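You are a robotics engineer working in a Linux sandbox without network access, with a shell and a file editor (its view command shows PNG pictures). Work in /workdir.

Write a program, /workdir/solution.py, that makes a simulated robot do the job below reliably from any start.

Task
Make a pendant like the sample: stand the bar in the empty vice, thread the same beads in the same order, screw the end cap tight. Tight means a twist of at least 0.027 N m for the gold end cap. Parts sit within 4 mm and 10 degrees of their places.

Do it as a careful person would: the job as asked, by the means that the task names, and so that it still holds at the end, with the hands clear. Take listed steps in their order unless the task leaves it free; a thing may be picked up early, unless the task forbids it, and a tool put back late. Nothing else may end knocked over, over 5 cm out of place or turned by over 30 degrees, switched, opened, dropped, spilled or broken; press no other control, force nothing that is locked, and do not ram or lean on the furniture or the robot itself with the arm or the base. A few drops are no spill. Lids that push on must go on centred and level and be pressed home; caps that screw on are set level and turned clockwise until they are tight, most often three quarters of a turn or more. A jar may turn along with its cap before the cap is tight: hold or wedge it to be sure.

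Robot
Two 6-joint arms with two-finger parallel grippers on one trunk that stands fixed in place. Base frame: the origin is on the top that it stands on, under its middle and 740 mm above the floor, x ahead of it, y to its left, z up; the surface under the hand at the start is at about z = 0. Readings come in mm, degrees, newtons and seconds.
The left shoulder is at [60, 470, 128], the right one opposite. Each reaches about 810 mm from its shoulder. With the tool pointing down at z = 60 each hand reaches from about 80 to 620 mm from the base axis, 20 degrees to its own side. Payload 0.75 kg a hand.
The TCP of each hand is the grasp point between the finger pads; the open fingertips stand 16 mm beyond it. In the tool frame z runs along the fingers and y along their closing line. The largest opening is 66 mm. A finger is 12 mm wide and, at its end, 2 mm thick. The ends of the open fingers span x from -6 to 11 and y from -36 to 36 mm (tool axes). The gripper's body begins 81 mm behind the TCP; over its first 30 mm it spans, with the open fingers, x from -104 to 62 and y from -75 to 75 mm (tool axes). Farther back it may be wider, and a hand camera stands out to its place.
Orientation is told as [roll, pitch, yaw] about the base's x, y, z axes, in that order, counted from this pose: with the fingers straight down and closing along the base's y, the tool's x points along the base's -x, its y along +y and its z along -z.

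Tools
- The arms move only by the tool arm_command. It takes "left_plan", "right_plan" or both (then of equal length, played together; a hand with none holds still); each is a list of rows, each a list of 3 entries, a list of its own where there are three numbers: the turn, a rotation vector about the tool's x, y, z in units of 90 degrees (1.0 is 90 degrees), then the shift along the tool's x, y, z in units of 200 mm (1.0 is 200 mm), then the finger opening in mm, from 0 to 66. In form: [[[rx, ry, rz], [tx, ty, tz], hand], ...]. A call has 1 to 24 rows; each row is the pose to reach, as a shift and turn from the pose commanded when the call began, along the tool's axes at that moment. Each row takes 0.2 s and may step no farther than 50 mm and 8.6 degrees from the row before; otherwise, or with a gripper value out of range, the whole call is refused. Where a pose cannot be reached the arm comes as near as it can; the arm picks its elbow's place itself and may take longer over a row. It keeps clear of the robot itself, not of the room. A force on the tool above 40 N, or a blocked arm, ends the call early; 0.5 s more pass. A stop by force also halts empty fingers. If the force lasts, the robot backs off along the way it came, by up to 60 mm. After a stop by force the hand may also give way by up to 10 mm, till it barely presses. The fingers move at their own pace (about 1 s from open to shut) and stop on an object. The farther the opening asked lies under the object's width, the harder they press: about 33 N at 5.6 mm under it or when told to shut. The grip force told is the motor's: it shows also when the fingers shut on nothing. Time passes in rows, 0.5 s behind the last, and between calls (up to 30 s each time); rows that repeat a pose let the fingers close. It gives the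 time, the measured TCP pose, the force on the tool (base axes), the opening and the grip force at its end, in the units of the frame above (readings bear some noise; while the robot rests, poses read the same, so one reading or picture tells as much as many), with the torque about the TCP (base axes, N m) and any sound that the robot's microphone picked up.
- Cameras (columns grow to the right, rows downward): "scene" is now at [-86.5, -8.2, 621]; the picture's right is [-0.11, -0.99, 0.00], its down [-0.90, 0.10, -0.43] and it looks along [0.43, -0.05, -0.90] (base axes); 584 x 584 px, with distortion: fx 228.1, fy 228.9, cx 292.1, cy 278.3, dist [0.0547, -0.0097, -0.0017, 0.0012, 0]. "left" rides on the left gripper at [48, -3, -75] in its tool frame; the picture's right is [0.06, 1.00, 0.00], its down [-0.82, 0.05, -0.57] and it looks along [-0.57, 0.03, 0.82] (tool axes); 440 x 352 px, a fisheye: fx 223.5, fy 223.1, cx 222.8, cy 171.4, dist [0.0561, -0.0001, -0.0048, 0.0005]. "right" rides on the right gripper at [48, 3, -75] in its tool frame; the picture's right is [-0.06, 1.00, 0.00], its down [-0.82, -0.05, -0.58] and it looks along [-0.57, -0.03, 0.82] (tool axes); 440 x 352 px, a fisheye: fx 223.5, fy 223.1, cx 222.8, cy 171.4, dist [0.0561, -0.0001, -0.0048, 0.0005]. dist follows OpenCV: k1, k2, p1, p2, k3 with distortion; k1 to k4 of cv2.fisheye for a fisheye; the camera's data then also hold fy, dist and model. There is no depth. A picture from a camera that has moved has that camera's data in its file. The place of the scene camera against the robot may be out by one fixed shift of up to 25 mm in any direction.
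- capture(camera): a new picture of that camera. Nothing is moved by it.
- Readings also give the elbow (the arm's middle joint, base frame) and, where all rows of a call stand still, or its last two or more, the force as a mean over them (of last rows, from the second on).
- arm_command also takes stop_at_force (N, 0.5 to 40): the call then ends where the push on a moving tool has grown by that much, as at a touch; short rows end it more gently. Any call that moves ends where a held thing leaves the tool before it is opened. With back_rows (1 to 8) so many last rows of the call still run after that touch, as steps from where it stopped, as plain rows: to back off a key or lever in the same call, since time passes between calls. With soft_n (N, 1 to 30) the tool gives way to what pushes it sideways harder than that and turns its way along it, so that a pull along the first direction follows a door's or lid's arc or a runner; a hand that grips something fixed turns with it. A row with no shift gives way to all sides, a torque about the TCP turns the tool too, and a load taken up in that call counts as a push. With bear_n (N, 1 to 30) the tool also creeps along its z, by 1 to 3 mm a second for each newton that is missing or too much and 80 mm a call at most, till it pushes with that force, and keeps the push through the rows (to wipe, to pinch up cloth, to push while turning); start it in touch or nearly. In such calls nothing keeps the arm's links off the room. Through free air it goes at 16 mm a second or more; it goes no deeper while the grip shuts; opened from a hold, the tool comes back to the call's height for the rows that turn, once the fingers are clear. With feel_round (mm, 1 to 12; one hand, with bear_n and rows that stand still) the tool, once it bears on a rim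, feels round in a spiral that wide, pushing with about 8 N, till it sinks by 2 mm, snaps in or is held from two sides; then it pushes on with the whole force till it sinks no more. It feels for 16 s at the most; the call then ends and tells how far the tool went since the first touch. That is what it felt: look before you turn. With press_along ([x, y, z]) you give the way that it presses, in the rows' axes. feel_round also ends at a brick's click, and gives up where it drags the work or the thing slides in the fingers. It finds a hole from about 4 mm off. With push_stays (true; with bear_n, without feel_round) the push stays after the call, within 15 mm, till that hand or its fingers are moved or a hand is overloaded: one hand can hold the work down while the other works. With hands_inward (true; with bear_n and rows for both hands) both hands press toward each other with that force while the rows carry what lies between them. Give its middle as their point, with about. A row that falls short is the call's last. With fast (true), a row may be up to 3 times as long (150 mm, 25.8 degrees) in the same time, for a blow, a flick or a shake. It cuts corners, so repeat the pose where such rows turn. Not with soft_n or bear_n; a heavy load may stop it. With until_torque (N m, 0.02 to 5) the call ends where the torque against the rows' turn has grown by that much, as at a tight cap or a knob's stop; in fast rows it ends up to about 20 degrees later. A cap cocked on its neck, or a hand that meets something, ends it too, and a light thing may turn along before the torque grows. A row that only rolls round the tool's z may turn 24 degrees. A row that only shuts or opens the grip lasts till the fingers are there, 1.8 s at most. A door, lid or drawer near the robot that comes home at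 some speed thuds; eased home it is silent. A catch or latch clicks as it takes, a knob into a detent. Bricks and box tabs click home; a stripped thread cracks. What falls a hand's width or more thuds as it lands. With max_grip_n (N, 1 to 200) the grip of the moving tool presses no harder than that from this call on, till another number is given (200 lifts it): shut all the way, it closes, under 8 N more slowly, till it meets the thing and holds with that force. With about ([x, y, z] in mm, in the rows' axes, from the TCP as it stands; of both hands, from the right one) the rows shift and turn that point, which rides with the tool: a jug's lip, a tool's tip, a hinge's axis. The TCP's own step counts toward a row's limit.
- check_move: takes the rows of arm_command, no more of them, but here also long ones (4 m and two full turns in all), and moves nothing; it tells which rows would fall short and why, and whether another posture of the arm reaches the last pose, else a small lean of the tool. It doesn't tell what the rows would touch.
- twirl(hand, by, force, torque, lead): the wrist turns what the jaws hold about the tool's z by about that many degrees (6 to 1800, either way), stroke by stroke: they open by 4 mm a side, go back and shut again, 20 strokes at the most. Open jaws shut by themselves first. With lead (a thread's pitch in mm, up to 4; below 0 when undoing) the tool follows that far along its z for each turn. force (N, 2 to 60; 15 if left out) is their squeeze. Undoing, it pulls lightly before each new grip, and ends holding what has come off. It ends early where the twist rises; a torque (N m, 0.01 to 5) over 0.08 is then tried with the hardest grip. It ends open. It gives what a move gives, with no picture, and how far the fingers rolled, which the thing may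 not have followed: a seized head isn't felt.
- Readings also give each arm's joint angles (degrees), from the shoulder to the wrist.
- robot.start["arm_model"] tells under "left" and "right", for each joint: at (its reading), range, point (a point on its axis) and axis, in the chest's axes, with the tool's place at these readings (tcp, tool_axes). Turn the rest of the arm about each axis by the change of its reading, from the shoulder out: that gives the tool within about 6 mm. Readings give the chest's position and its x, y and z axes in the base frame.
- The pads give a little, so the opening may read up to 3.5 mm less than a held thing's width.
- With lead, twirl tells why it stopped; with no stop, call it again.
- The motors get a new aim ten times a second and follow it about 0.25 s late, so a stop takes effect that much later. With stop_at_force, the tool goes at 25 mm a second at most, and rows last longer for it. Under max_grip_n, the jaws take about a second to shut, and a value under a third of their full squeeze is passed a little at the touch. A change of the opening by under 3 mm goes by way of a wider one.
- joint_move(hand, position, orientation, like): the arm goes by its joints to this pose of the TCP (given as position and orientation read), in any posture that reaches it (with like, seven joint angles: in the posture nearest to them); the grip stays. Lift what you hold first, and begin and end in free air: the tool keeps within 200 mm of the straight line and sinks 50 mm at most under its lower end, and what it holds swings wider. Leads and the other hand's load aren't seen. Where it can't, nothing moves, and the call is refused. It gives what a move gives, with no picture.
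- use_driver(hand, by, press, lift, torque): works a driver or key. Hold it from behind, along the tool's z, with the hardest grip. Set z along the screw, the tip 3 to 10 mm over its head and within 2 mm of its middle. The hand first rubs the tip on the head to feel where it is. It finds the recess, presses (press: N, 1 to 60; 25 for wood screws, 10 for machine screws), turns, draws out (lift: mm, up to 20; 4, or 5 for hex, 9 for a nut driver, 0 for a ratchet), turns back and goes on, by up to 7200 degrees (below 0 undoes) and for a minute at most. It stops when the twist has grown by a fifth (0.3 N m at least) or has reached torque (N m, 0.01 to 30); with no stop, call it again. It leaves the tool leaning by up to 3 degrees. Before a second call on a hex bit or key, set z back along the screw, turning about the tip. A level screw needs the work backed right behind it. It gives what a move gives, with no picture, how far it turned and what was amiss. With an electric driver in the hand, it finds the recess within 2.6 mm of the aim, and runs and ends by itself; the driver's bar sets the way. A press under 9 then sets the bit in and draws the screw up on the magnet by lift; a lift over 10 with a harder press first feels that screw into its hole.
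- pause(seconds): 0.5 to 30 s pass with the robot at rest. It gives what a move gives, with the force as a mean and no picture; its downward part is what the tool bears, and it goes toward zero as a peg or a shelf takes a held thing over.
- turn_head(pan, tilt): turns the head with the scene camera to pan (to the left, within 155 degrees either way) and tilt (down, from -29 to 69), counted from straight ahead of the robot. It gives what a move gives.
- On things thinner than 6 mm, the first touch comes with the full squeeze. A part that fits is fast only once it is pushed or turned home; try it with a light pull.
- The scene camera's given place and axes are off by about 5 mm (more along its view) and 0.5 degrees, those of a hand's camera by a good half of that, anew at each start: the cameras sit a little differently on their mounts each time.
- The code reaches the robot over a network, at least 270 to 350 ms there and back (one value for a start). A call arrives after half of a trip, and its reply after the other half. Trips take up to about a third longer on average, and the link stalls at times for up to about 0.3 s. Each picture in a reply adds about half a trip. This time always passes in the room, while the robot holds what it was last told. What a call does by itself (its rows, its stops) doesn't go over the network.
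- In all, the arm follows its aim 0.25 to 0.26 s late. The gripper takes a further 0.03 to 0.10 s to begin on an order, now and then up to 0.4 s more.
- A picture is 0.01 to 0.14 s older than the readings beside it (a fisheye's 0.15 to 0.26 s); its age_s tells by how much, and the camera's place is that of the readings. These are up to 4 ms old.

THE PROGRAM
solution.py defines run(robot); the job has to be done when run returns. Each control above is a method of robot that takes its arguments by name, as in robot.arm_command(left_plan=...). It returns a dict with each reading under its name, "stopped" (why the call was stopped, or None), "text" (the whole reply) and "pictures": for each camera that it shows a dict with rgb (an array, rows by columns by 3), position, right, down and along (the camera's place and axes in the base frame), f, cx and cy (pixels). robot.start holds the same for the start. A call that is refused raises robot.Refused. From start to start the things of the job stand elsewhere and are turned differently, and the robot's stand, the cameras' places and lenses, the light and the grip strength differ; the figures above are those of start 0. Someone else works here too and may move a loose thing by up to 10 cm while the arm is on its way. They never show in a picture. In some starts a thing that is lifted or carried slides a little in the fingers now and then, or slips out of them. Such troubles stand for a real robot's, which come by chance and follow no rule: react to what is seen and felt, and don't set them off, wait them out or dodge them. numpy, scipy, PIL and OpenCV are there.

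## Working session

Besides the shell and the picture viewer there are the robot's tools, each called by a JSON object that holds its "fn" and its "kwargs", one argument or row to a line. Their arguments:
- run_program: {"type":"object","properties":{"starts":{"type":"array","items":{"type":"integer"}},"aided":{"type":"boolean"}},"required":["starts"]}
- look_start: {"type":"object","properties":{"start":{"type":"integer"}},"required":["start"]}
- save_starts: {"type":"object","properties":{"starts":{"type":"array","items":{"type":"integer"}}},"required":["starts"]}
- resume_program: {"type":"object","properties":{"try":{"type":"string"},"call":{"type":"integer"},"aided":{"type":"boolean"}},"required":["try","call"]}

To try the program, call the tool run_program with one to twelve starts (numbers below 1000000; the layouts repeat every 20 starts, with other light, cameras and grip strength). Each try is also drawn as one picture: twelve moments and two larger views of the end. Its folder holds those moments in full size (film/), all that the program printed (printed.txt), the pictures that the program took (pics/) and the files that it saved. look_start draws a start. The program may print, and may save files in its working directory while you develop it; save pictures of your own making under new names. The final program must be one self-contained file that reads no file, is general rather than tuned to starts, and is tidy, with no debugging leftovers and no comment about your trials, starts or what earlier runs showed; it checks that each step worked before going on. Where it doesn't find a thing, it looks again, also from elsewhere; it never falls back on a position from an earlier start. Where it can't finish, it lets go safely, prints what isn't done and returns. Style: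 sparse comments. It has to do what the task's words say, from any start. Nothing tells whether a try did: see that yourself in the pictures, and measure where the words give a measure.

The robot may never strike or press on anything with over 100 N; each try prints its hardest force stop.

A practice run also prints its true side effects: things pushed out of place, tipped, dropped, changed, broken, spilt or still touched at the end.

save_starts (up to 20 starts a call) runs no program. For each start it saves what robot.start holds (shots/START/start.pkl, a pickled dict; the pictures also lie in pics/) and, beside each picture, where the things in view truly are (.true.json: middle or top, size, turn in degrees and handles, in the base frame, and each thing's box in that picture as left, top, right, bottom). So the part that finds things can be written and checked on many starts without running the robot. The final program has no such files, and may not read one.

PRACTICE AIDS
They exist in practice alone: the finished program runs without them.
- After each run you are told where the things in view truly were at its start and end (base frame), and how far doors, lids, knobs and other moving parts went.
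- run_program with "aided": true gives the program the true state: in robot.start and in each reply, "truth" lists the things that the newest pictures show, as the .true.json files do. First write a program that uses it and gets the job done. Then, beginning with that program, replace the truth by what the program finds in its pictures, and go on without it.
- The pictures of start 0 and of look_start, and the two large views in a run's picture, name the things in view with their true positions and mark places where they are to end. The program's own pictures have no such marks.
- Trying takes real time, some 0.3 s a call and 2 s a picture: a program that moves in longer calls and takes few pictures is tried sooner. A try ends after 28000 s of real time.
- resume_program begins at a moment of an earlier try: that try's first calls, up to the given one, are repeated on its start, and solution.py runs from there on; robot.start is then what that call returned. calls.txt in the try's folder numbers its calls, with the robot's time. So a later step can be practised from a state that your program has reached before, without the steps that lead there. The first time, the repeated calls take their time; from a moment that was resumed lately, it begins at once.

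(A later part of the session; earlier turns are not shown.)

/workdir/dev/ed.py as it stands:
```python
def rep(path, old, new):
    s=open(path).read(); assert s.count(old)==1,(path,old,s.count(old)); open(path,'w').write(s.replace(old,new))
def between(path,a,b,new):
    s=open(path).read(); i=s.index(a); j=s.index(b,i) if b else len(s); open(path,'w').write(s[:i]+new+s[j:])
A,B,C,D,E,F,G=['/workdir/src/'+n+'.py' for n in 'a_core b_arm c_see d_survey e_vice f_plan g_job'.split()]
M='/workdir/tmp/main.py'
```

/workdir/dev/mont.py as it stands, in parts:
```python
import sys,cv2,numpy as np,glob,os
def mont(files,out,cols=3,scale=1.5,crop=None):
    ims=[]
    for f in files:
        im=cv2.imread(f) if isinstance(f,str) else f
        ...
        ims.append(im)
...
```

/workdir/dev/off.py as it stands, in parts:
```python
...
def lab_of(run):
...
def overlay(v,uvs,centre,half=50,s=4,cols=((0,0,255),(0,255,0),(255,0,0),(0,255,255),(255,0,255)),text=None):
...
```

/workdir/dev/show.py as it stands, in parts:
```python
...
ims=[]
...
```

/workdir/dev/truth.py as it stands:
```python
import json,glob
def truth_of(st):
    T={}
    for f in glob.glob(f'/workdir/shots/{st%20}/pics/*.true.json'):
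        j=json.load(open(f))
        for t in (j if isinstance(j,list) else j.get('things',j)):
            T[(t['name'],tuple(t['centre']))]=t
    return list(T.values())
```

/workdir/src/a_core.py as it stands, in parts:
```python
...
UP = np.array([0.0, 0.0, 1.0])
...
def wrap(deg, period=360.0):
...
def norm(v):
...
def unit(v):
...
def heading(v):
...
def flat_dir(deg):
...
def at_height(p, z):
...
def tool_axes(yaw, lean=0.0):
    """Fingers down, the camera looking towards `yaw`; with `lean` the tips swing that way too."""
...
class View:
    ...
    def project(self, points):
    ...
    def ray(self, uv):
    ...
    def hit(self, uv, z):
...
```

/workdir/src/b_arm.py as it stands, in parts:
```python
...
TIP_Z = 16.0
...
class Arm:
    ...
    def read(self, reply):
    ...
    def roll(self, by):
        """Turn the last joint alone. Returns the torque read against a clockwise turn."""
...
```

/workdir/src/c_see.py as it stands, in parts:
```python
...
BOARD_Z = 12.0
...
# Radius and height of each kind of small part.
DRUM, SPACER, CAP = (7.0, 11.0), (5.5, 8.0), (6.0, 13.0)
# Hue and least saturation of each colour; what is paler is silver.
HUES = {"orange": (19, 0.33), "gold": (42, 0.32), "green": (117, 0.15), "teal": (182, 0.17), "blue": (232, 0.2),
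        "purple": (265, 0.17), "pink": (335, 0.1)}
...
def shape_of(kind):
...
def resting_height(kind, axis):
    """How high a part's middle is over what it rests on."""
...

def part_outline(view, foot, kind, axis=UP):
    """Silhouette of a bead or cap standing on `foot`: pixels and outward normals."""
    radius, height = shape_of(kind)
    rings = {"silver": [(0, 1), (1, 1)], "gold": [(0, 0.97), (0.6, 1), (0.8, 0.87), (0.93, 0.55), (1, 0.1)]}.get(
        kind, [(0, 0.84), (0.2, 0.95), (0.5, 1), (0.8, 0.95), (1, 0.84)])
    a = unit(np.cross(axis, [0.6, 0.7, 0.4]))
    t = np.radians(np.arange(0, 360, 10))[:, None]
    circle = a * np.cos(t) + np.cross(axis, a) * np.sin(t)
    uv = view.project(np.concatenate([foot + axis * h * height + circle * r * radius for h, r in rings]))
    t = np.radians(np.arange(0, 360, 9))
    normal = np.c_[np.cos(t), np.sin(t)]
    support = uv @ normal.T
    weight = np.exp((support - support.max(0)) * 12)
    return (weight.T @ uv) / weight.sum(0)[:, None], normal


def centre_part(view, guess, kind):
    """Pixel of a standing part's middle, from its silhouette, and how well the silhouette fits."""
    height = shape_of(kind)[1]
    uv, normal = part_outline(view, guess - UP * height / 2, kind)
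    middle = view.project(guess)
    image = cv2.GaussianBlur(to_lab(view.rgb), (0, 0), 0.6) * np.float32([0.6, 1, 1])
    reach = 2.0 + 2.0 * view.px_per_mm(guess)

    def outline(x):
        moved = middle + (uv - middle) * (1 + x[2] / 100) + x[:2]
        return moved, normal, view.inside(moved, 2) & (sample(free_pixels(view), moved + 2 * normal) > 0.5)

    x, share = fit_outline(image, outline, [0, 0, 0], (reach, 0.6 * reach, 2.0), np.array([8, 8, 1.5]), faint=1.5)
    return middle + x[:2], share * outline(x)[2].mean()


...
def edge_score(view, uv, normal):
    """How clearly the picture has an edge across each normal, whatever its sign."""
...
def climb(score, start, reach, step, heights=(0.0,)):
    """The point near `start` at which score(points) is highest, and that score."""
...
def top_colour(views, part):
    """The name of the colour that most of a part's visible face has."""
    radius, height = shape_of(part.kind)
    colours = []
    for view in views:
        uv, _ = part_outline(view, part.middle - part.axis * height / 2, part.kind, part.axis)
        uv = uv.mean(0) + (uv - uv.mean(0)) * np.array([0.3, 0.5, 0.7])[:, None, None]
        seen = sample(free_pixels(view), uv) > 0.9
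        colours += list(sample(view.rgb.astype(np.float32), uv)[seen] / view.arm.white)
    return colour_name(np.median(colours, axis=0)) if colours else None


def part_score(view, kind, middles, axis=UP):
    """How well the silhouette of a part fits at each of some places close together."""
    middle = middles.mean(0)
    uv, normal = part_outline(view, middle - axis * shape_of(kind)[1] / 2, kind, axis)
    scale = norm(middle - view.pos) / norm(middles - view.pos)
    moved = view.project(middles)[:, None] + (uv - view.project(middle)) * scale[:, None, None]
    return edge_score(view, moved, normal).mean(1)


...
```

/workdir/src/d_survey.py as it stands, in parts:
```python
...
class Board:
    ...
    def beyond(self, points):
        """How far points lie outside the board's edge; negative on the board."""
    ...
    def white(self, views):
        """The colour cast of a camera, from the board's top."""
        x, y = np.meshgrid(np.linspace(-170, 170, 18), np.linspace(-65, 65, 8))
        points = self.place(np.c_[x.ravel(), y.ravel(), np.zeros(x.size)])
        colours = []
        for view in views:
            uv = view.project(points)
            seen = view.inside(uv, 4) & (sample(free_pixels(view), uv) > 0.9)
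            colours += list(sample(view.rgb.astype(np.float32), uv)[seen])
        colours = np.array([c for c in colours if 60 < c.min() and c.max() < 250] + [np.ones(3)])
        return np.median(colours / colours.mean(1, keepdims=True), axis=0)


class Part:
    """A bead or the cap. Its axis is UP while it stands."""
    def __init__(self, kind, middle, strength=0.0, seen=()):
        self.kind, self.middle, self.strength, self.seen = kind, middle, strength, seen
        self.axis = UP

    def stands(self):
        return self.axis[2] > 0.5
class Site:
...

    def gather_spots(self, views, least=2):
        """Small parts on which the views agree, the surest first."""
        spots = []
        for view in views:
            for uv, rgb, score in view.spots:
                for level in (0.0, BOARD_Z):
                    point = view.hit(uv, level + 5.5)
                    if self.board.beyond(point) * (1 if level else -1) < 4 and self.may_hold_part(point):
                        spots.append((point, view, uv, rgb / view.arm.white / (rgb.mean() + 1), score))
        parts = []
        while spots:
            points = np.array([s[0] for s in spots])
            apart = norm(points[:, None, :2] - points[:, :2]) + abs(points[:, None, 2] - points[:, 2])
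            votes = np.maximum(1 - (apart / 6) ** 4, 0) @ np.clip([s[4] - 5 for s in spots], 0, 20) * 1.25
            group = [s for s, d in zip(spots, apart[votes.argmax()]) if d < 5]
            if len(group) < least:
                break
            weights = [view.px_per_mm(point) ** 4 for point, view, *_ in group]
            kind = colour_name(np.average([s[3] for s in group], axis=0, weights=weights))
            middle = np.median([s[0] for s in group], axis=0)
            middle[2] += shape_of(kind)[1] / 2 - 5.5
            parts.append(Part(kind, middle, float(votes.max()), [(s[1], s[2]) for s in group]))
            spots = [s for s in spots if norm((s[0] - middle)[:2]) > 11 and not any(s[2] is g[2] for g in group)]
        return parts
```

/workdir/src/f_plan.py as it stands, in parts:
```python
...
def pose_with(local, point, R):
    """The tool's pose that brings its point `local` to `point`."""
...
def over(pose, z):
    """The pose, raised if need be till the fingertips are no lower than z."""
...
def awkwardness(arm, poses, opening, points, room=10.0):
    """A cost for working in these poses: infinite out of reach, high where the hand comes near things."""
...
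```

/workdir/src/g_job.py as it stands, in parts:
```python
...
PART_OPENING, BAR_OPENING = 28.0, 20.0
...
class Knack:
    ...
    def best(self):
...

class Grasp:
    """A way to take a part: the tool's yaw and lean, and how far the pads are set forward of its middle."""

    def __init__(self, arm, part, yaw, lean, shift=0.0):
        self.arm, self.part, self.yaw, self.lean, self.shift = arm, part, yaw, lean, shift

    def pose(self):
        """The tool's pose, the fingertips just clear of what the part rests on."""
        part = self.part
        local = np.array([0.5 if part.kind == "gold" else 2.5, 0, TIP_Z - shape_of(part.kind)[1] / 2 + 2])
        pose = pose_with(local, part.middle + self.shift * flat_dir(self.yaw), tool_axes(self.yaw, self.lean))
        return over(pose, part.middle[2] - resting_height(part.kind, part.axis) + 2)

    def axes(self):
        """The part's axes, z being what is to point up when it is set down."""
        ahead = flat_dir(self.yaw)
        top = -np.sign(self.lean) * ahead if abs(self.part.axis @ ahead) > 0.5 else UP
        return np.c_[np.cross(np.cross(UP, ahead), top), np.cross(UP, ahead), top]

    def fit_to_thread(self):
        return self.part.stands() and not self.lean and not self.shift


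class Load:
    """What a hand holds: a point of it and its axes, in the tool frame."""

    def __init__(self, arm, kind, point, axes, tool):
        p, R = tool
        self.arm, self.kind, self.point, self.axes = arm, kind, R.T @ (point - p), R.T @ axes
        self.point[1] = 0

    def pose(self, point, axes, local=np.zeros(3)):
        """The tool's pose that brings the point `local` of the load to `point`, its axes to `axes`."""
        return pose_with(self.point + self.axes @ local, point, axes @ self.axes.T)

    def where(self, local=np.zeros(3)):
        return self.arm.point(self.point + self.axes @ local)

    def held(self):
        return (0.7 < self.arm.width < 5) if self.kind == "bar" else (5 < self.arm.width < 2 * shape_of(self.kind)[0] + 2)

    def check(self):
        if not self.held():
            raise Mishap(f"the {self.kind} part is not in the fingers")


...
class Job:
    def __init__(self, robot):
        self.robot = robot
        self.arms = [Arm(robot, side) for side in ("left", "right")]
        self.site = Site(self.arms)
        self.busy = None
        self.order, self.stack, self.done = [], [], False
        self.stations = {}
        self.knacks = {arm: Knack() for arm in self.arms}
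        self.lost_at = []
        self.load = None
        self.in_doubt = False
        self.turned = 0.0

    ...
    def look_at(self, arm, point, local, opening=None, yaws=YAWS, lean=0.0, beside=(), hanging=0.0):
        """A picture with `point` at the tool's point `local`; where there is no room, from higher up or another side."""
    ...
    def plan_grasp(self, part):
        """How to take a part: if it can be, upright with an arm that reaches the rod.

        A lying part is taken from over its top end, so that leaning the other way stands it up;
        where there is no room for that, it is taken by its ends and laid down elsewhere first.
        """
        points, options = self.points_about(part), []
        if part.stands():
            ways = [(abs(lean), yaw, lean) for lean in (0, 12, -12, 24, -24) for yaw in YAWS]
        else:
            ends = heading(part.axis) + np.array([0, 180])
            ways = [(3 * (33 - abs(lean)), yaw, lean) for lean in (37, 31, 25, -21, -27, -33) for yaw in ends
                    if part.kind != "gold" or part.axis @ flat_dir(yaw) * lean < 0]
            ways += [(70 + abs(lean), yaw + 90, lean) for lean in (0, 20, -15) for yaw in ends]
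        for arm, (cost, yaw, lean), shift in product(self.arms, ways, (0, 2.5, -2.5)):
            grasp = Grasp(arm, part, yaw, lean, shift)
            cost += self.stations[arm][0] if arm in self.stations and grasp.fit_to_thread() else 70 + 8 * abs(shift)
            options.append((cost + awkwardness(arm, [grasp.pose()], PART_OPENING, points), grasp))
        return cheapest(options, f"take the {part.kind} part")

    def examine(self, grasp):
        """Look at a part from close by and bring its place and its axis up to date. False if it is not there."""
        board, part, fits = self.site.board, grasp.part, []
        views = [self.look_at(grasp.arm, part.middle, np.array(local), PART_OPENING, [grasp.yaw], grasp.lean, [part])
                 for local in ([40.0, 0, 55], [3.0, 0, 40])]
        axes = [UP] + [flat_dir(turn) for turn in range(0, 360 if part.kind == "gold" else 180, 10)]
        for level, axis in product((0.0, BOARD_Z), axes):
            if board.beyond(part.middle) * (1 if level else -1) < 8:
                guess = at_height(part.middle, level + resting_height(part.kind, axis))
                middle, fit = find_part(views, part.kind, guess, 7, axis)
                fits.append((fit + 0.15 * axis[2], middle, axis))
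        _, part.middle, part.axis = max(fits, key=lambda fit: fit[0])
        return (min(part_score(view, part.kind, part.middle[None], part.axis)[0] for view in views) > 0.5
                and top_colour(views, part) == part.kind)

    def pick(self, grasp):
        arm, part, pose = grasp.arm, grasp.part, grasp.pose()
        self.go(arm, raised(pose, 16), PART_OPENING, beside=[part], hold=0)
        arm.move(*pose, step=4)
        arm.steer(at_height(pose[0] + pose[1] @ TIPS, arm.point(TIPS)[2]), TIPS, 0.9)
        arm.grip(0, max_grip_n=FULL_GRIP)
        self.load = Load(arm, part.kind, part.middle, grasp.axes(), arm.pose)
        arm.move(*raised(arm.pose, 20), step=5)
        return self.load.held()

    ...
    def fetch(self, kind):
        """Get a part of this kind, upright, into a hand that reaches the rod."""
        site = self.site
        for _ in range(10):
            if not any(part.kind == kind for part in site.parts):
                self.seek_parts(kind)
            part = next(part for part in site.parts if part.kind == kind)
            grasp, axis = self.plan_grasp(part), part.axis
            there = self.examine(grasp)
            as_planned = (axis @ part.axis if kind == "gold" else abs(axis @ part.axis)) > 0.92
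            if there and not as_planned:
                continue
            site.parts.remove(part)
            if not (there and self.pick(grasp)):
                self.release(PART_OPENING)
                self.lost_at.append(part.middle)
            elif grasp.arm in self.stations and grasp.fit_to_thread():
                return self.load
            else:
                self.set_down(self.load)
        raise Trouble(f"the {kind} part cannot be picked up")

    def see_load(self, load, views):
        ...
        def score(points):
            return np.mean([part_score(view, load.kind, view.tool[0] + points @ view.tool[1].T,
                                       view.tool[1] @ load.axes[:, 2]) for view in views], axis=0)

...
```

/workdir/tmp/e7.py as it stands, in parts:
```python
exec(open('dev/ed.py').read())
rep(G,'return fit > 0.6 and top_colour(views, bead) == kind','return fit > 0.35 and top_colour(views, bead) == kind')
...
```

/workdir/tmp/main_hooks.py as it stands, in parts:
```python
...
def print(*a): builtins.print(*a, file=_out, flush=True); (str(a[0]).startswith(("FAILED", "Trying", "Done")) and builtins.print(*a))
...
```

View /workdir/tmp/m.png

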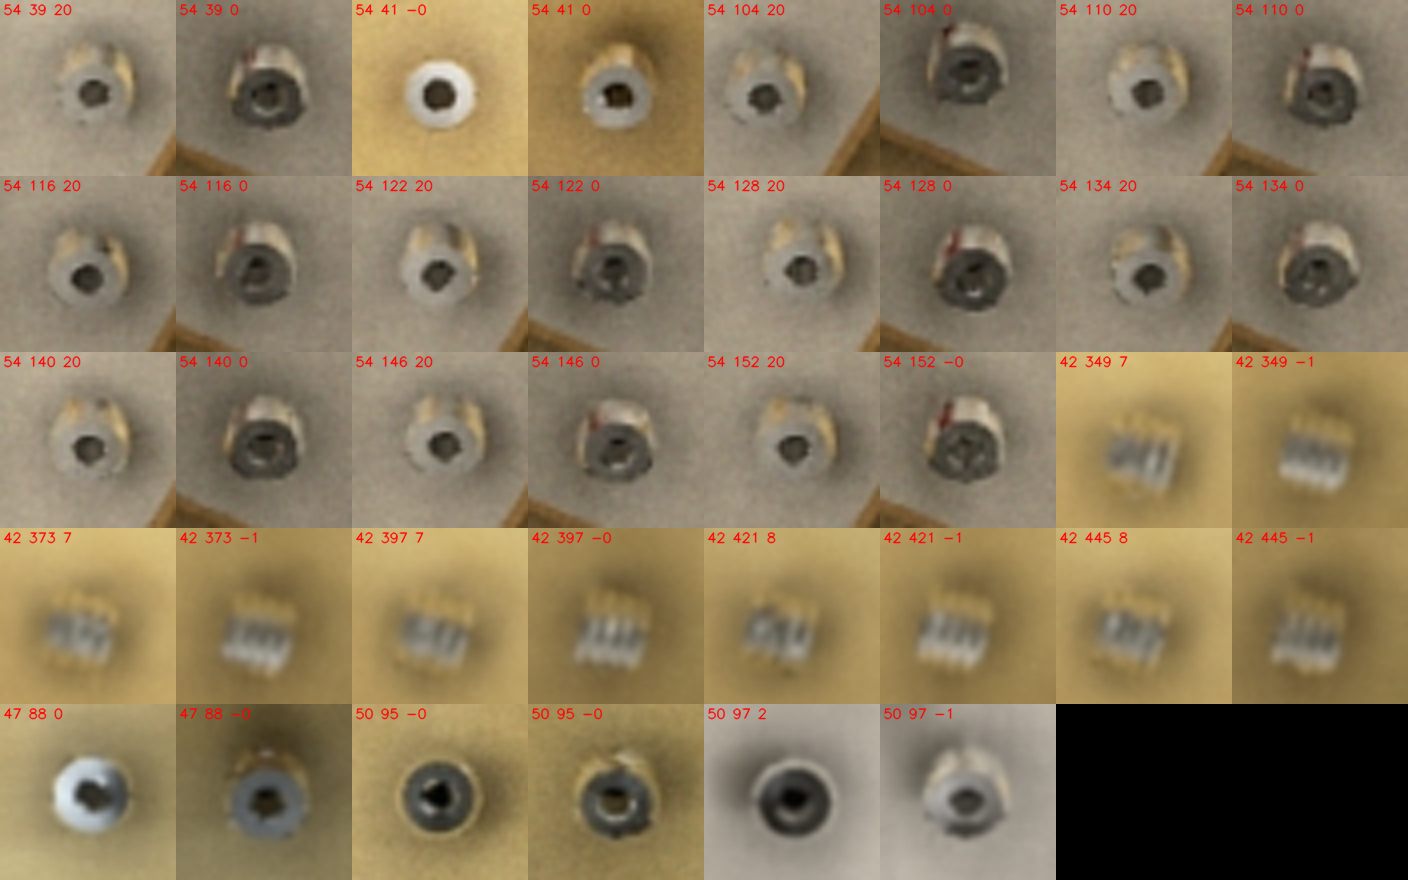

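```bash
cd /workdir; cat > tmp/e8.py <<'EOF'
exec(open('dev/ed.py').read())
between(C,'def part_outline','def centre_part','''def circle(axis):
    """Unit vectors all round an axis."""
    a, t = unit(np.cross(axis, [0.6, 0.7, 0.4])), np.radians(np.arange(0, 360, 10))[:, None]
    return a * np.cos(t) + np.cross(axis, a) * np.sin(t)


def silhouette(view, points, count):
    """Evenly spaced pixels and outward normals on the outline of a convex body."""
    hull = cv2.convexHull(np.float32(view.project(points)))[:, 0]
    hull = np.r_[hull, hull[:1]]
    way = np.r_[0, np.cumsum(norm(np.diff(hull, axis=0)))]
    uv = np.stack([np.interp(np.arange(count) / count * way[-1], way, side) for side in hull.T], -1)
    along = unit(np.roll(uv, -1, axis=0) - np.roll(uv, 1, axis=0))
    return uv, np.c_[along[:, 1], -along[:, 0]]


def part_outline(view, middle, kind, axis=UP):
    radius, height = shape_of(kind)
    rings = {"silver": [(0, 1), (1, 1)], "gold": [(0, 0.97), (0.6, 1), (0.8, 0.87), (0.93, 0.55), (1, 0.1)]}.get(
        kind, [(0, 0.84), (0.2, 0.95), (0.5, 1), (0.8, 0.95), (1, 0.84)])
    return silhouette(view, np.concatenate([middle + axis * (h - 0.5) * height + circle(axis) * r * radius for h, r in rings]), 40)


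''')
rep(C,'''    height = shape_of(kind)[1]
    uv, normal = part_outline(view, guess - UP * height / 2, kind)
''','''    uv, normal = part_outline(view, guess, kind)
''')
rep(C,'''    radius, height = shape_of(part.kind)
    colours = []''','''    colours = []''')
rep(C,'part_outline(view, part.middle - part.axis * height / 2, part.kind, part.axis)','part_outline(view, part.middle, part.kind, part.axis)')
between(C,'def part_score',None,'''def part_score(view, kind, middles, axis=UP, loose=False):
    """How well the silhouette of a part fits at each of some places close together; of a loose bead, the hole too."""
    middle = middles.mean(0)
    scale = (norm(middle - view.pos) / norm(middles - view.pos))[:, None, None]

    def placed(uv):
        return view.project(middles)[:, None] + (uv - view.project(middle)) * scale

    uv, normal = part_outline(view, middle, kind, axis)
    score = edge_score(view, placed(uv), normal).mean(1)
    facing = unit(view.pos - middle) @ axis
    if loose and kind != "gold" and abs(facing) > 0.3:
        uv, normal = silhouette(view, middle + np.sign(facing) * axis * shape_of(kind)[1] / 2 + HOLE * circle(axis), 16)
        score += 0.4 * np.maximum(edge_score(view, placed(uv), normal).mean(1), 0)
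    return score


def find_part(views, kind, guess, reach, axis=UP, heights=(0.0,), loose=False):
    """The middle of a part near the guess, and how well it fits there."""
    return climb(lambda middles: np.mean([part_score(view, kind, middles, axis, loose) for view in views], 0),
                 guess, reach, 0.5, heights)
''')
rep(C,'''DRUM, SPACER, CAP = (7.0, 11.0), (5.5, 8.0), (6.0, 13.0)
''','''DRUM, SPACER, CAP = (7.0, 11.0), (5.5, 8.0), (6.0, 13.0)
HOLE = 1.9
''')
EOF
python3 tmp/e8.py; cat > tmp/t15.py <<'EOF'
exec(open('dev/off.py').read())
for run in ['032_start42','032_start54','032_start43','032_start47','032_start50']:
    arms,views,conv=lab_of(run); D=pickle.load(open(f'runs/{run}/log.pkl','rb')); N=D['notes']
    for n in N:
        if n['what']!='examine': continue
        vs=views[n['pic']-2:n['pic']]; kind=n['kind']
        if kind not in ('silver','blue','gold') and n['pic']!=222: continue
        T=[t for t in vs[0].truth if t['name'].startswith(kind) and norm(conv(t['centre'])-n['middle'])<15]
        if not T: T=None; tx=None
        else: T=T[0]; tx=UP if abs(T['tilt']-90)>45 else flat_dir(T['yaw']+90)
        level=0.0 if n['middle'][2]<10 else 12.0
        line=f"{run[-2:]} {n['pic']} {kind:7s} true {'none' if T is None else 'up' if tx[2] else round(heading(tx))}"
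        fits=[]
        for axis in [UP]+[flat_dir(t) for t in range(0,360 if kind=='gold' else 180,10)]:
            F=[find_part([v],kind,at_height(n['middle'],level+resting_height(kind,axis)),7,axis,loose=True) for v in vs]
            fits.append((np.mean([f for _,f in F]),F,axis))
        up=fits[0]; ly=max(fits[1:],key=lambda f:f[0]); best=max(fits,key=lambda f:f[0])
        err=[((m-conv(T['centre']))[:2]).round(1) if T else -1 for m,_ in best[1]]
        line+=f" | up {up[0]:.2f} ly {ly[0]:.2f} @{round(heading(ly[2]))} e{err[0]} {err[1]} each {best[1][0][1]:.2f} {best[1][1][1]:.2f} {top_colour(vs[1:],Part(kind,best[1][1][0]))}"
        print(line,flush=True)
EOF
time python3 tmp/t15.py
```

```text
42 32 silver  true up | up 2.08 ly 1.00 @110 e[-0.5  0.6] [0.3 0.7] each 1.77 2.38 silver
42 222 purple  true none | up -0.01 ly 0.01 @10 e-1 -1 each -0.00 0.01 gold
42 266 blue    true 5 | up 2.42 ly 2.75 @10 e[ 0.4 -0.7] [-0.1 -0.6] each 2.81 2.69 blue
42 268 blue    true 5 | up 2.60 ly 2.60 @10 e[-1.2 -0.4] [-1.4 -0.9] each 2.69 2.52 blue
42 270 blue    true 5 | up 2.36 ly 2.81 @10 e[ 0.4 -0.6] [ 0.  -0.2] each 2.82 2.80 blue
42 272 blue    true 5 | up 2.47 ly 2.51 @10 e[ 0.3 -0.5] [ 0.3 -0.7] each 2.75 2.27 blue
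42 274 blue    true 5 | up 2.36 ly 2.81 @10 e[ 0.4 -0.7] [ 0.3 -0.6] each 2.76 2.86 blue
42 276 blue    true -102 | up 1.90 ly 2.72 @80 e[-0.5  0.1] [-0.4  0.1] each 2.58 2.87 blue
42 278 blue    true -102 | up 2.62 ly 3.12 @80 e[0.6 1.5] [0.8 1.8] each 3.14 3.09 purple
42 280 blue    true up | up 3.94 ly 2.12 @120 e[0.9 0.5] [0.9 0.3] each 4.16 3.72 blue
42 290 silver  true up | up 2.22 ly 1.50 @30 e[ 0.3 -0.8] [ 0.6 -0.3] each 2.76 1.69 silver
42 292 silver  true up | up 1.23 ly 0.89 @90 e[-1.2 -1.5] [-1.6 -1.1] each 1.20 1.26 silver
42 310 silver  true up | up 2.11 ly 0.89 @70 e[ 0.1 -0.4] [-0.1 -0.6] each 3.02 1.19 silver
42 349 silver  true 116 | up 0.57 ly 0.67 @30 e[1.3 2.3] [3.2 2.1] each 0.56 0.77 silver
42 373 silver  true 116 | up 0.58 ly 0.67 @30 e[2.5 0.9] [3.3 2.4] each 0.53 0.80 silver
42 397 silver  true 116 | up 0.42 ly 0.60 @20 e[2.4 0.5] [-2.1 -0.9] each 0.65 0.56 gold
42 421 silver  true 116 | up 0.55 ly 0.52 @30 e[2.9 1.7] [-0.6 -0.3] each 0.48 0.62 silver
42 445 silver  true 116 | up 0.45 ly 0.53 @30 e[2.6 0.4] [ 0.4 -0.3] each 0.54 0.53 silver
42 469 silver  true 116 | up 0.55 ly 0.58 @30 e[1.6 2.3] [-2.1 -0.5] each 0.51 0.66 silver
42 493 silver  true 116 | up 0.55 ly 0.61 @30 e[1.7 2.4] [-1.8 -1.3] each 0.57 0.65 silver
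42 517 silver  true 116 | up 0.45 ly 0.52 @30 e[1.6 2.6] [-2.8  0. ] each 0.47 0.57 silver
42 541 silver  true 116 | up 0.50 ly 0.62 @30 e[2.  2.7] [0.2 0.2] each 0.64 0.60 silver
42 565 silver  true 116 | up 0.51 ly 0.59 @30 e[2.  2.5] [2.9 1.7] each 0.54 0.64 silver
54 39 silver  true up | up 1.20 ly 0.78 @30 e[ 0.6 -1. ] [1.4 0.7] each 1.21 1.20 silver
54 41 silver  true up | up 2.24 ly 0.90 @10 e[ 0.1 -0.7] [-0.9 -1. ] each 2.60 1.88 silver
54 90 blue    true up | up 3.76 ly 2.15 @20 e[-0.1 -0.4] [-0.4 -0.8] each 3.99 3.54 blue
54 104 silver  true up | up 1.24 ly 0.68 @30 e[ 0.8 -0.6] [1. 1.] each 1.30 1.19 silver
54 110 silver  true up | up 1.46 ly 0.74 @110 e[ 0.8 -0.9] [0.9 0.8] each 1.54 1.37 silver
54 116 silver  true up | up 1.32 ly 0.80 @170 e[ 0.9 -1. ] [1.3 0.6] each 1.56 1.07 silver
54 122 silver  true up | up 1.24 ly 0.66 @20 e[ 0.8 -1.2] [1.  0.7] each 1.54 0.93 silver
54 128 silver  true up | up 1.26 ly 0.76 @100 e[ 0.7 -0.7] [1.1 0.7] each 1.31 1.22 silver
54 134 silver  true up | up 1.26 ly 0.71 @170 e[ 0.7 -0.6] [1.3 0.9] each 1.37 1.16 silver
54 140 silver  true up | up 1.30 ly 0.82 @30 e[ 0.7 -0.9] [0.9 0.9] each 1.54 1.06 silver
54 146 silver  true up | up 1.28 ly 0.81 @10 e[ 0.8 -1.1] [1.2 0.7] each 1.51 1.05 silver
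54 152 silver  true up | up 1.37 ly 0.84 @110 e[ 0.7 -0.8] [0.6 0.6] each 1.63 1.10 silver
54 162 gold    true -25 | up 1.48 ly 2.03 @-30 e[ 1.2 -0.7] [ 1.1 -1. ] each 2.09 1.98 gold
54 164 gold    true -25 | up 0.50 ly 1.30 @-30 e[ 0.1 -0.6] [-0.7 -2. ] each 1.44 1.16 gold
54 166 gold    true -25 | up 0.35 ly 0.79 @-30 e[-0.5 -2. ] [-1.8 -3.7] each 1.05 0.52 gold
54 168 gold    true -25 | up 0.86 ly 1.27 @-30 e[ 1.  -0.5] [ 0.3 -0.5] each 1.29 1.26 gold
54 170 gold    true -25 | up 0.66 ly 1.47 @-20 e[0.2 0.8] [0.6 0.8] each 1.18 1.76 gold
54 176 gold    true -25 | up 1.46 ly 2.15 @-30 e[ 1.1 -0.4] [ 1.2 -0.9] each 2.25 2.05 gold
54 178 gold    true -25 | up 0.62 ly 1.29 @-30 e[-0.2 -0.6] [-0.3 -0.8] each 1.54 1.04 gold
54 188 gold    true -24 | up 1.48 ly 2.02 @-30 e[ 1.  -0.6] [ 1.3 -0.6] each 2.07 1.97 gold
54 190 gold    true -24 | up 0.59 ly 1.41 @-30 e[ 0.3 -0.7] [-0.2 -1.2] each 1.49 1.32 gold
54 200 gold    true -25 | up 1.41 ly 1.90 @-20 e[ 1.6 -0.2] [ 1.8 -0.7] each 2.01 1.80 gold
54 202 gold    true -25 | up 0.48 ly 1.26 @-30 e[ 0.3 -0.4] [-0.3 -1.6] each 1.34 1.18 gold
54 212 gold    true -25 | up 1.46 ly 2.02 @-30 e[ 1.7 -0.5] [ 1.5 -0.8] each 2.08 1.95 gold
54 214 gold    true -25 | up 0.52 ly 1.12 @-20 e[ 0.3 -0.2] [-0.5 -0.7] each 1.34 0.90 gold
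54 216 gold    true -25 | up 0.86 ly 1.68 @-30 e[ 0.9 -2.7] [ 1.4 -3.8] each 1.93 1.44 gold
54 218 gold    true -25 | up 0.52 ly 1.09 @-30 e[ 0.2 -0.2] [-0.7 -1.2] each 1.41 0.77 gold
54 220 gold    true -25 | up 0.41 ly 0.61 @-10 e[-1.3 -2.5] [-1.7 -4.2] each 0.74 0.47 gold
54 226 gold    true -25 | up 1.56 ly 2.00 @-30 e[ 1.6 -0.5] [ 1.9 -0.7] each 2.13 1.87 gold
54 228 gold    true -25 | up 0.52 ly 1.27 @-30 e[ 0.3 -0.9] [-0.3 -1. ] each 1.38 1.16 gold
54 230 gold    true -25 | up 0.75 ly 1.64 @-30 e[ 0.4 -2.4] [ 1.2 -4. ] each 1.90 1.38 gold
54 232 gold    true -25 | up 0.49 ly 1.14 @-30 e[ 0.3 -0.4] [-0.1 -0.5] each 1.31 0.98 gold
54 234 gold    true -25 | up 0.80 ly 1.60 @-30 e[ 0.9 -2.6] [ 1.2 -4.4] each 1.84 1.36 gold
43 38 silver  true up | up 1.55 ly 0.78 @30 e[ 1.2 -1.6] [ 2.  -0.8] each 1.61 1.50 silver
43 40 silver  true up | up 2.05 ly 0.80 @70 e[-0.6 -1.3] [-0.2 -1.4] each 2.11 1.98 silver
43 88 blue    true up | up 4.13 ly 2.38 @50 e[1.  0.9] [0.7 0.6] each 4.30 3.96 blue
43 90 blue    true up | up 3.54 ly 1.96 @150 e[ 0.2 -1.7] [ 0.2 -1.3] each 3.62 3.46 blue
43 118 silver  true up | up 1.82 ly 0.92 @60 e[-0.1  0.2] [-0.2 -0.3] each 1.91 1.72 silver
43 120 silver  true up | up 1.83 ly 1.03 @50 e[-0.9 -2.7] [-0.8 -3.1] each 2.15 1.51 silver
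43 126 silver  true up | up 1.88 ly 1.08 @60 e[-1.4 -2.5] [-1.1 -3.2] each 2.04 1.71 silver
43 136 gold    true up | up 2.38 ly 1.62 @-60 e[-0.3 -0.6] [-0.2 -0.6] each 2.63 2.13 gold
47 31 silver  true up | up 2.57 ly 0.93 @30 e[-0.6 -0.1] [-1.  -0.1] each 3.36 1.78 silver
47 33 silver  true up | up 2.52 ly 1.02 @120 e[0.4 1.5] [0.2 2.3] each 3.36 1.69 silver
47 75 blue    true up | up 3.23 ly 1.80 @80 e[1.6 1.4] [1.4 2.1] each 3.47 2.98 blue
47 88 silver  true up | up 1.67 ly 0.67 @30 e[0.5 0.9] [-0.3  1.3] each 2.00 1.35 silver
47 98 gold    true up | up 2.51 ly 1.68 @60 e[-0.9  0.1] [-0.9  0.3] each 2.72 2.29 gold
47 100 gold    true up | up 1.88 ly 1.25 @-40 e[1.4 1. ] [1.2 1.4] each 2.06 1.70 gold
50 30 silver  true up | up 2.09 ly 1.02 @100 e[ 1.3 -0.9] [ 0.9 -1. ] each 1.52 2.65 silver
50 83 blue    true up | up 3.65 ly 1.93 @150 e[ 1.4 -0.3] [ 2.  -0.4] each 4.15 3.16 blue
50 85 blue    true up | up 3.44 ly 1.91 @130 e[ 0.7 -0.3] [ 0.5 -0.1] each 3.60 3.27 blue
50 95 silver  true up | up 1.56 ly 0.96 @90 e[ 0.2 -0.1] [ 0.6 -1.1] each 1.76 1.37 silver
50 97 silver  true up | up 2.02 ly 0.92 @140 e[ 0.6 -1.6] [-0.1 -0.8] each 2.24 1.79 silver
50 110 gold    true up | up 2.41 ly 1.60 @50 e[0.1 0.3] [0.2 0.3] each 2.54 2.29 gold
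50 112 gold    true up | up 1.97 ly 1.30 @-140 e[ 1.4 -2.2] [ 0.4 -1.2] each 2.20 1.73 gold
real	0m30.938s
user	0m29.572s
sys	0m1.631s
```

```bash
cd /workdir; cat > tmp/t16.py <<'EOF'
exec(open('dev/off.py').read())
ims=[]
for run in ['032_start54','032_start43','032_start45','032_start47','032_start48','032_start50']:
    arms,views,conv=lab_of(run); D=pickle.load(open(f'runs/{run}/log.pkl','rb')); N=D['notes']
    for n in N:
        if n['what']!='load' or n['kind'] not in('silver','blue'): continue
        vs=views[n['pic']-3:n['pic']]; line=f"{run[-2:]} {n['pic']} {n['kind']} was {n['point'].round(1)}"
        for loose in (False,True):
            def score(points): return np.mean([part_score(v,n['kind'],v.tool[0]+points@v.tool[1].T,v.tool[1]@n['axes'][:,2],loose) for v in vs],0)
            p,s=climb(lambda P:score(P)-0.1*P[:,1]**2,n['point']*[1,0,1],4,0.4); line+=f" | {p.round(1)} {s:.2f}"
        print(line)
        if n['kind']=='silver':
            v=vs[1]; P,R=v.tool; m=P+R@p; ax=R@n['axes'][:,2]
            ims.append(overlay(v,[part_outline(v,m,'silver',ax)[0][::2],v.project(m+ax*4+HOLE*circle(ax))[::4]],v.project(m),26,4,text=f"{run[-2:]} {n['pic']}"))
mont(ims[:21],'tmp/m.png',7,1)
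EOF
python3 tmp/t16.py
```

```text
54 45 silver was [ 3.3  0.7 11.9] | [ 3.4  1.1 11.9] 0.71 | [ 3.7  1.1 11.9] 0.96
54 48 silver was [ 3.5  0.4 11.9] | [ 3.8  0.5 11.9] 0.65 | [ 3.8  0.5 11.9] 0.94
54 51 silver was [ 3.4  1.1 11.9] | [ 3.4  0.5 11.9] 0.67 | [ 3.8  0.5 11.9] 0.94
54 54 silver was [ 3.3  0.7 11.9] | [ 3.4  0.5 11.9] 0.68 | [ 3.7  1.1 11.9] 0.81
54 94 blue was [ 4.1  0.5 11.2] | [ 4.3  0.8 11.2] 1.42 | [ 4.3  0.8 11.2] 1.94
54 156 silver was [ 0.5  0.6 12.2] | [ 0.5  0.9 12.2] 0.87 | [ 0.6  0.7 12.2] 1.05
43 44 silver was [ 2.7  0.1 13.5] | [ 2.8  0.1 13.5] 0.79 | [ 2.7  0.1 13.5] 1.26
43 94 blue was [ 3.7 -0.2 12.5] | [ 3.7 -0.3 12.5] 1.53 | [ 3.5 -0.2 12.5] 2.07
43 130 silver was [ 1.8  0.  15.9] | [ 1.7  0.1 15.9] 0.90 | [ 1.6  0.  15.9] 1.29
45 36 silver was [ 3.9 -0.4 13.5] | [ 3.9 -0.4 13.5] 0.77 | [ 3.8 -0.2 13.5] 1.14
45 91 blue was [ 3.   0.4 12.3] | [ 2.9  0.3 12.3] 1.73 | [ 2.8  0.3 12.3] 2.24
45 101 silver was [ 3.  -0.3 12. ] | [ 3.  -0.3 12. ] 0.67 | [ 3.2 -0.3 12. ] 1.09
45 104 silver was [ 3.  -0.3 12. ] | [ 3.  -0.3 12. ] 0.70 | [ 3.1 -0.2 12. ] 1.16
45 107 silver was [ 2.9 -0.1 12. ] | [ 2.9 -0.3 12. ] 0.75 | [ 3.1  0.1 12. ] 1.24
45 110 silver was [ 2.7 -0.4 12. ] | [ 2.8 -0.3 12. ] 0.74 | [ 2.7 -0.3 12. ] 0.85
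45 113 silver was [ 2.7 -0.4 12. ] | [ 2.8 -0.3 12. ] 0.74 | [ 2.7 -0.3 12. ] 0.84
47 37 silver was [ 1.6  0.4 13.1] | [ 1.6  0.5 13.1] 0.79 | [ 1.8  0.5 13.1] 0.90
47 79 blue was [ 3.3  0.6 13.6] | [ 3.3  0.4 13.6] 1.58 | [ 3.3  0.5 13.6] 2.11
47 82 blue was [ 3.9  0.4 13.6] | [ 3.8  0.4 13.6] 1.45 | [ 3.8  0.4 13.6] 1.45
47 92 silver was [ 2.4  0.7 14.5] | [ 2.3  0.8 14.5] 0.71 | [ 2.5  0.2 14.5] 0.92
48 34 silver was [ 1.9  0.4 13.3] | [ 1.9  0.5 13.3] 1.03 | [ 2.   0.4 13.3] 1.40
48 37 silver was [ 1.9  0.4 13.3] | [ 1.9  0.5 13.3] 1.02 | [ 2.   0.4 13.3] 1.37
48 40 silver was [ 2.5  0.6 13.3] | [ 2.5  0.5 13.3] 0.87 | [ 2.6  0.5 13.3] 1.08
48 98 blue was [ 6.4  1.9 11.4] | [ 6.5  1.9 11.4] 1.34 | [ 6.5  1.9 11.4] 1.90
48 101 blue was [ 6.4  1.9 11.4] | [ 6.5  1.9 11.4] 1.35 | [ 6.4  1.9 11.4] 1.90
48 111 silver was [ 5.9  1.5 13.5] | [ 5.9  1.9 13.5] 0.19 | [ 6.   2.  13.5] 0.59
50 34 silver was [ 1.9  0.  12.4] | [ 2.  -0.1 12.4] 0.90 | [ 2.6  0.1 12.4] 1.05
50 37 silver was [ 1.9  0.  12.4] | [ 2.  -0.1 12.4] 0.90 | [ 2.6  0.1 12.4] 1.03
50 89 blue was [ 3.4 -0.1 11.1] | [ 3.4 -0.3 11.1] 1.49 | [ 3.  -0.2 11.1] 2.10
50 101 silver was [ 1.  -0.3 12.2] | [ 1.1  0.  12.2] 1.03 | [ 1.1  0.  12.2] 1.23
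50 104 silver was [ 1.1 -0.3 12.2] | [ 1.1  0.  12.2] 1.05 | [ 1.2  0.  12.2] 1.28
```

View /workdir/tmp/m.png

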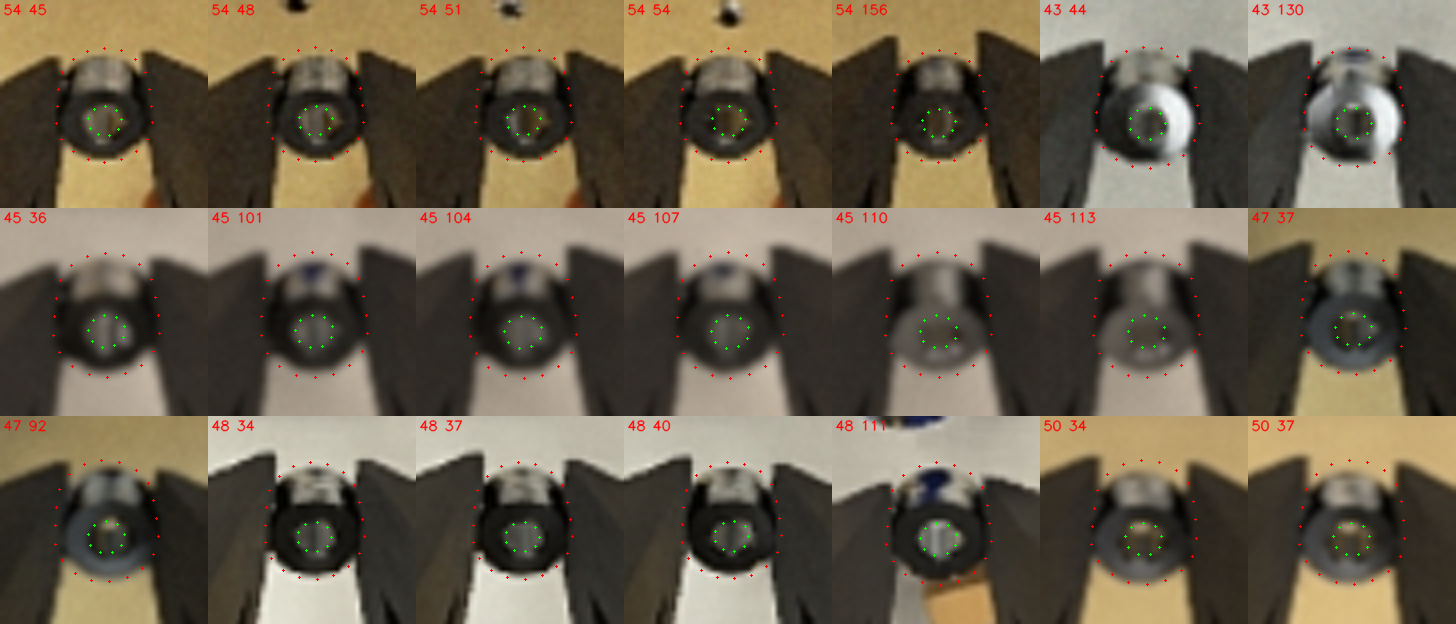

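```bash
cd /workdir; cat > tmp/t17.py <<'EOF'
exec(open('dev/off.py').read())
E=[];H=[];TH=[]
for run in ['032_start54','032_start43','032_start45','032_start47','032_start48','032_start50','032_start42']:
    arms,views,conv=lab_of(run); D=pickle.load(open(f'runs/{run}/log.pkl','rb')); N=D['notes']
    for n in N:
        if n['what']=='load' and n['kind']=='silver': H.append((views[n['pic']-2],n))
        if n['what']=='examine' and n['kind']=='silver' and (run[-2:]!='42' or n['pic']<340): E.append((views[n['pic']-1],n))
H=H[::2]
def make(rings):
    def f(view, middle, kind, axis=UP):
        radius, height = shape_of(kind)
        return silhouette(view, np.concatenate([middle + axis * (h - 0.5) * height + circle(axis) * r * radius for h, r in rings]), 40)
    return f
def ev(loose):
    a=np.mean([find_part([v],'silver',n['middle'],4,loose=loose)[1] for v,n in E])
    b=np.mean([climb(lambda P:part_score(v,'silver',v.tool[0]+P@v.tool[1].T,v.tool[1]@n['axes'][:,2],loose),n['point'],2,0.4)[1] for v,n in H])
    return round(a,2),round(b,2)
for r0 in (1,0.9,0.82):
  for r1 in (1,0.95,0.9):
    for h in (0.1,0.2):
        if r0>r1: continue
        part_outline=make([(0,r0),(h,r1),(1-h,r1),(1,r0)]); print(r0,r1,h,ev(False))
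part_outline=make([(0,.85),(.1,1),(.9,1),(1,.85)])
for HOLE in (1.7,1.9,2.1,2.3): print(HOLE,ev(True))
EOF
python3 tmp/t17.py
```

```text
1 1 0.1 (np.float64(1.13), np.float64(0.84))
1 1 0.2 (np.float64(1.13), np.float64(0.84))
0.9 1 0.1 (np.float64(1.2), np.float64(1.05))
0.9 1 0.2 (np.float64(1.18), np.float64(1.08))
0.9 0.95 0.1 (np.float64(1.22), np.float64(1.08))
0.9 0.95 0.2 (np.float64(1.21), np.float64(1.06))
0.9 0.9 0.1 (np.float64(1.23), np.float64(1.06))
0.9 0.9 0.2 (np.float64(1.23), np.float64(1.06))
0.82 1 0.1 (np.float64(1.21), np.float64(1.05))
0.82 1 0.2 (np.float64(1.18), np.float64(1.05))
0.82 0.95 0.1 (np.float64(1.22), np.float64(1.07))
0.82 0.95 0.2 (np.float64(1.17), np.float64(0.98))
0.82 0.9 0.1 (np.float64(1.21), np.float64(0.98))
0.82 0.9 0.2 (np.float64(1.21), np.float64(0.92))
1.7 (np.float64(1.56), np.float64(1.3))
1.9 (np.float64(1.59), np.float64(1.36))
2.1 (np.float64(1.6), np.float64(1.42))
2.3 (np.float64(1.58), np.float64(1.46))
```

```bash
cd /workdir; cat > tmp/e9.py <<'EOF'
exec(open('dev/ed.py').read())
rep(C,'HOLE = 1.9','HOLE = 2.1')
rep(C,'''    rings = {"silver": [(0, 1), (1, 1)], "gold": [(0, 0.97), (0.6, 1), (0.8, 0.87), (0.93, 0.55), (1, 0.1)]}.get(
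        kind, [(0, 0.84), (0.2, 0.95), (0.5, 1), (0.8, 0.95), (1, 0.84)])
''','''    rings = {"silver": [(0, 0.88), (0.1, 0.95), (0.9, 0.95), (1, 0.88)],
             "gold": [(0, 0.97), (0.6, 1), (0.8, 0.87), (0.93, 0.55), (1, 0.1)]}.get(
        kind, [(0, 0.84), (0.2, 0.95), (0.5, 1), (0.8, 0.95), (1, 0.84)])
''')
rep(D,'''        self.axis = UP

''','''        self.axis, self.evidence = UP, 0.0

''')
rep(D,'''    def gather_spots(self, views, least=2):''','''    def on_pendant(self, view, uv):
        rods = [at_height(place, z) for place in [self.sample] + [self.vice] * self.bar_in_vice for z in range(30, 120, 5)]
        return norm(np.cross(rods - view.pos, view.ray(uv))).min() < 8

    def gather_spots(self, views, least=2):''')
rep(D,'''                for level in (0.0, BOARD_Z):
                    point = view.hit(uv, level + 5.5)''','''                for level in () if self.on_pendant(view, uv) else (0.0, BOARD_Z):
                    point = view.hit(uv, level + 5.5)''')
between(G,'class Grasp:','class Load:','''class Grasp:
    """A way to take a part: the tool's yaw and lean, and how far the pads are set forward of its middle."""

    def __init__(self, arm, part, yaw, lean, shift):
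        self.arm, self.part, self.yaw, self.lean, self.shift = arm, part, yaw, lean, shift

    def pose(self):
        """The tool's pose, the fingertips just clear of what the part rests on."""
        part = self.part
        local = np.array([0.5 if part.kind == "gold" else 2.5, 0, TIP_Z - shape_of(part.kind)[1] / 2 + 2])
        pose = pose_with(local, part.middle + self.shift * flat_dir(self.yaw), tool_axes(self.yaw, self.lean))
        return over(pose, part.middle[2] - resting_height(part.kind, part.axis) + 2)

    def axes(self):
        """The part's axes, z being what is to point up when it is set down."""
        ahead = flat_dir(self.yaw)
        rights_it = abs(self.part.axis @ ahead) > 0.5 and abs(self.lean) > 20
        top = -np.sign(self.lean) * ahead if rights_it else UP
        return np.c_[np.cross(np.cross(UP, ahead), top), np.cross(UP, ahead), top]

    def fit_to_thread(self):
        return self.part.stands() and not self.lean and not self.shift

    def resembles(self, other):
        return norm(self.part.middle - other.part.middle) < 10 and abs(wrap(self.yaw - other.yaw)) < 25


''')
rep(G,'''        where there is no room for that, it is taken by its ends and laid down elsewhere first.''','''        where there is no room for that, it is laid down elsewhere first.''')
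rep(G,'''            ways += [(70 + abs(lean), yaw + 90, lean) for lean in (0, 20, -15) for yaw in ends]
''','''            ways += [(70 + abs(lean), yaw, lean) for lean in (0, 15, -15) for yaw in np.r_[ends, ends + 90]]
''')
rep(G,'''            options.append((cost + awkwardness(arm, [grasp.pose()], PART_OPENING, points), grasp))
''','''            cost += 60 * sum(map(grasp.resembles, self.tried))
            options.append((cost + awkwardness(arm, [grasp.pose()], PART_OPENING, points), grasp))
''')
rep(G,'''        self.lost_at = []
''','''        self.lost_at, self.tried = [], []
''')
rep(G,'''            site.parts.remove(part)
''','''            site.parts.remove(part)
            self.tried.append(grasp)
''')
between(G,'    def examine(self','    def pick(self','''    def examine(self, grasp):
        """Look at a part from close by and bring its place and its axis up to date. False if it is not there."""
        part = grasp.part
        views = [self.look_at(grasp.arm, part.middle, np.array(local), PART_OPENING, [grasp.yaw], grasp.lean, [part])
                 for local in ([40.0, 0, 55], [3.0, 0, 40])]
        levels = [level for level in (0.0, BOARD_Z) if self.site.board.beyond(part.middle) * (1 if level else -1) < 8]

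        def best_place(axis):
            guesses = [at_height(part.middle, level + resting_height(part.kind, axis)) for level in levels]
            return max((find_part(views, part.kind, guess, 7, axis, loose=True) for guess in guesses), key=lambda fit: fit[1])

        axes = [UP] + [flat_dir(turn) for turn in range(0, 360 if part.kind == "gold" else 180, 10)]
        middles, fits = zip(*map(best_place, axes))
        part.evidence += np.array(fits)
        best = part.evidence.argmax()
        part.axis = axes[best]
        part.middle, fit = find_part(views[1:], part.kind, middles[best], 2.5, part.axis, loose=True)
        return fit > 0.4 and top_colour(views, part) == part.kind

''')
rep(G,'''                                       view.tool[1] @ load.axes[:, 2]) for view in views], axis=0)''','''                                       view.tool[1] @ load.axes[:, 2], loose=True) for view in views], axis=0)''')
EOF
python3 tmp/e9.py; cat runs/032_start56/out.txt | cut -c1-250; python3 dev/show.py 032_start56 -i 14 30 -c 4 -s 0.9
```

```text
parts [('silver', 193), ('silver', 160), ('orange', 149), ('teal', 149), ('gold', 141), ('purple', 99), ('green', 99), ('pink', 99), ('blue', 99), ('gold', 52)] vice [  95.1  -337.02   30.75   71.05   14.42    0.33]
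sample 0.42 [-4.5  -0.62  0.  ]
sample 1.71 [0.75 1.62 0.  ]
sample 0.89 [-0.38 -4.5   0.  ]
The sample, from the vice up: teal, teal, purple, orange, blue, silver
vice 25 [  95.18 -336.24   30.6    71.27   13.75    0.91] [  95 -335   18] y-109 t12
FAILED ['run', 'run', 'persist', 'stand_bar', 'level_vice', 'cheapest'] Trouble('there is no way to take hold of the vice')
Stopped: there is no way to take hold of the vice. Not done: stand the bar in the vice; thread the beads (teal teal purple orange blue silver); screw the cap tight.
```

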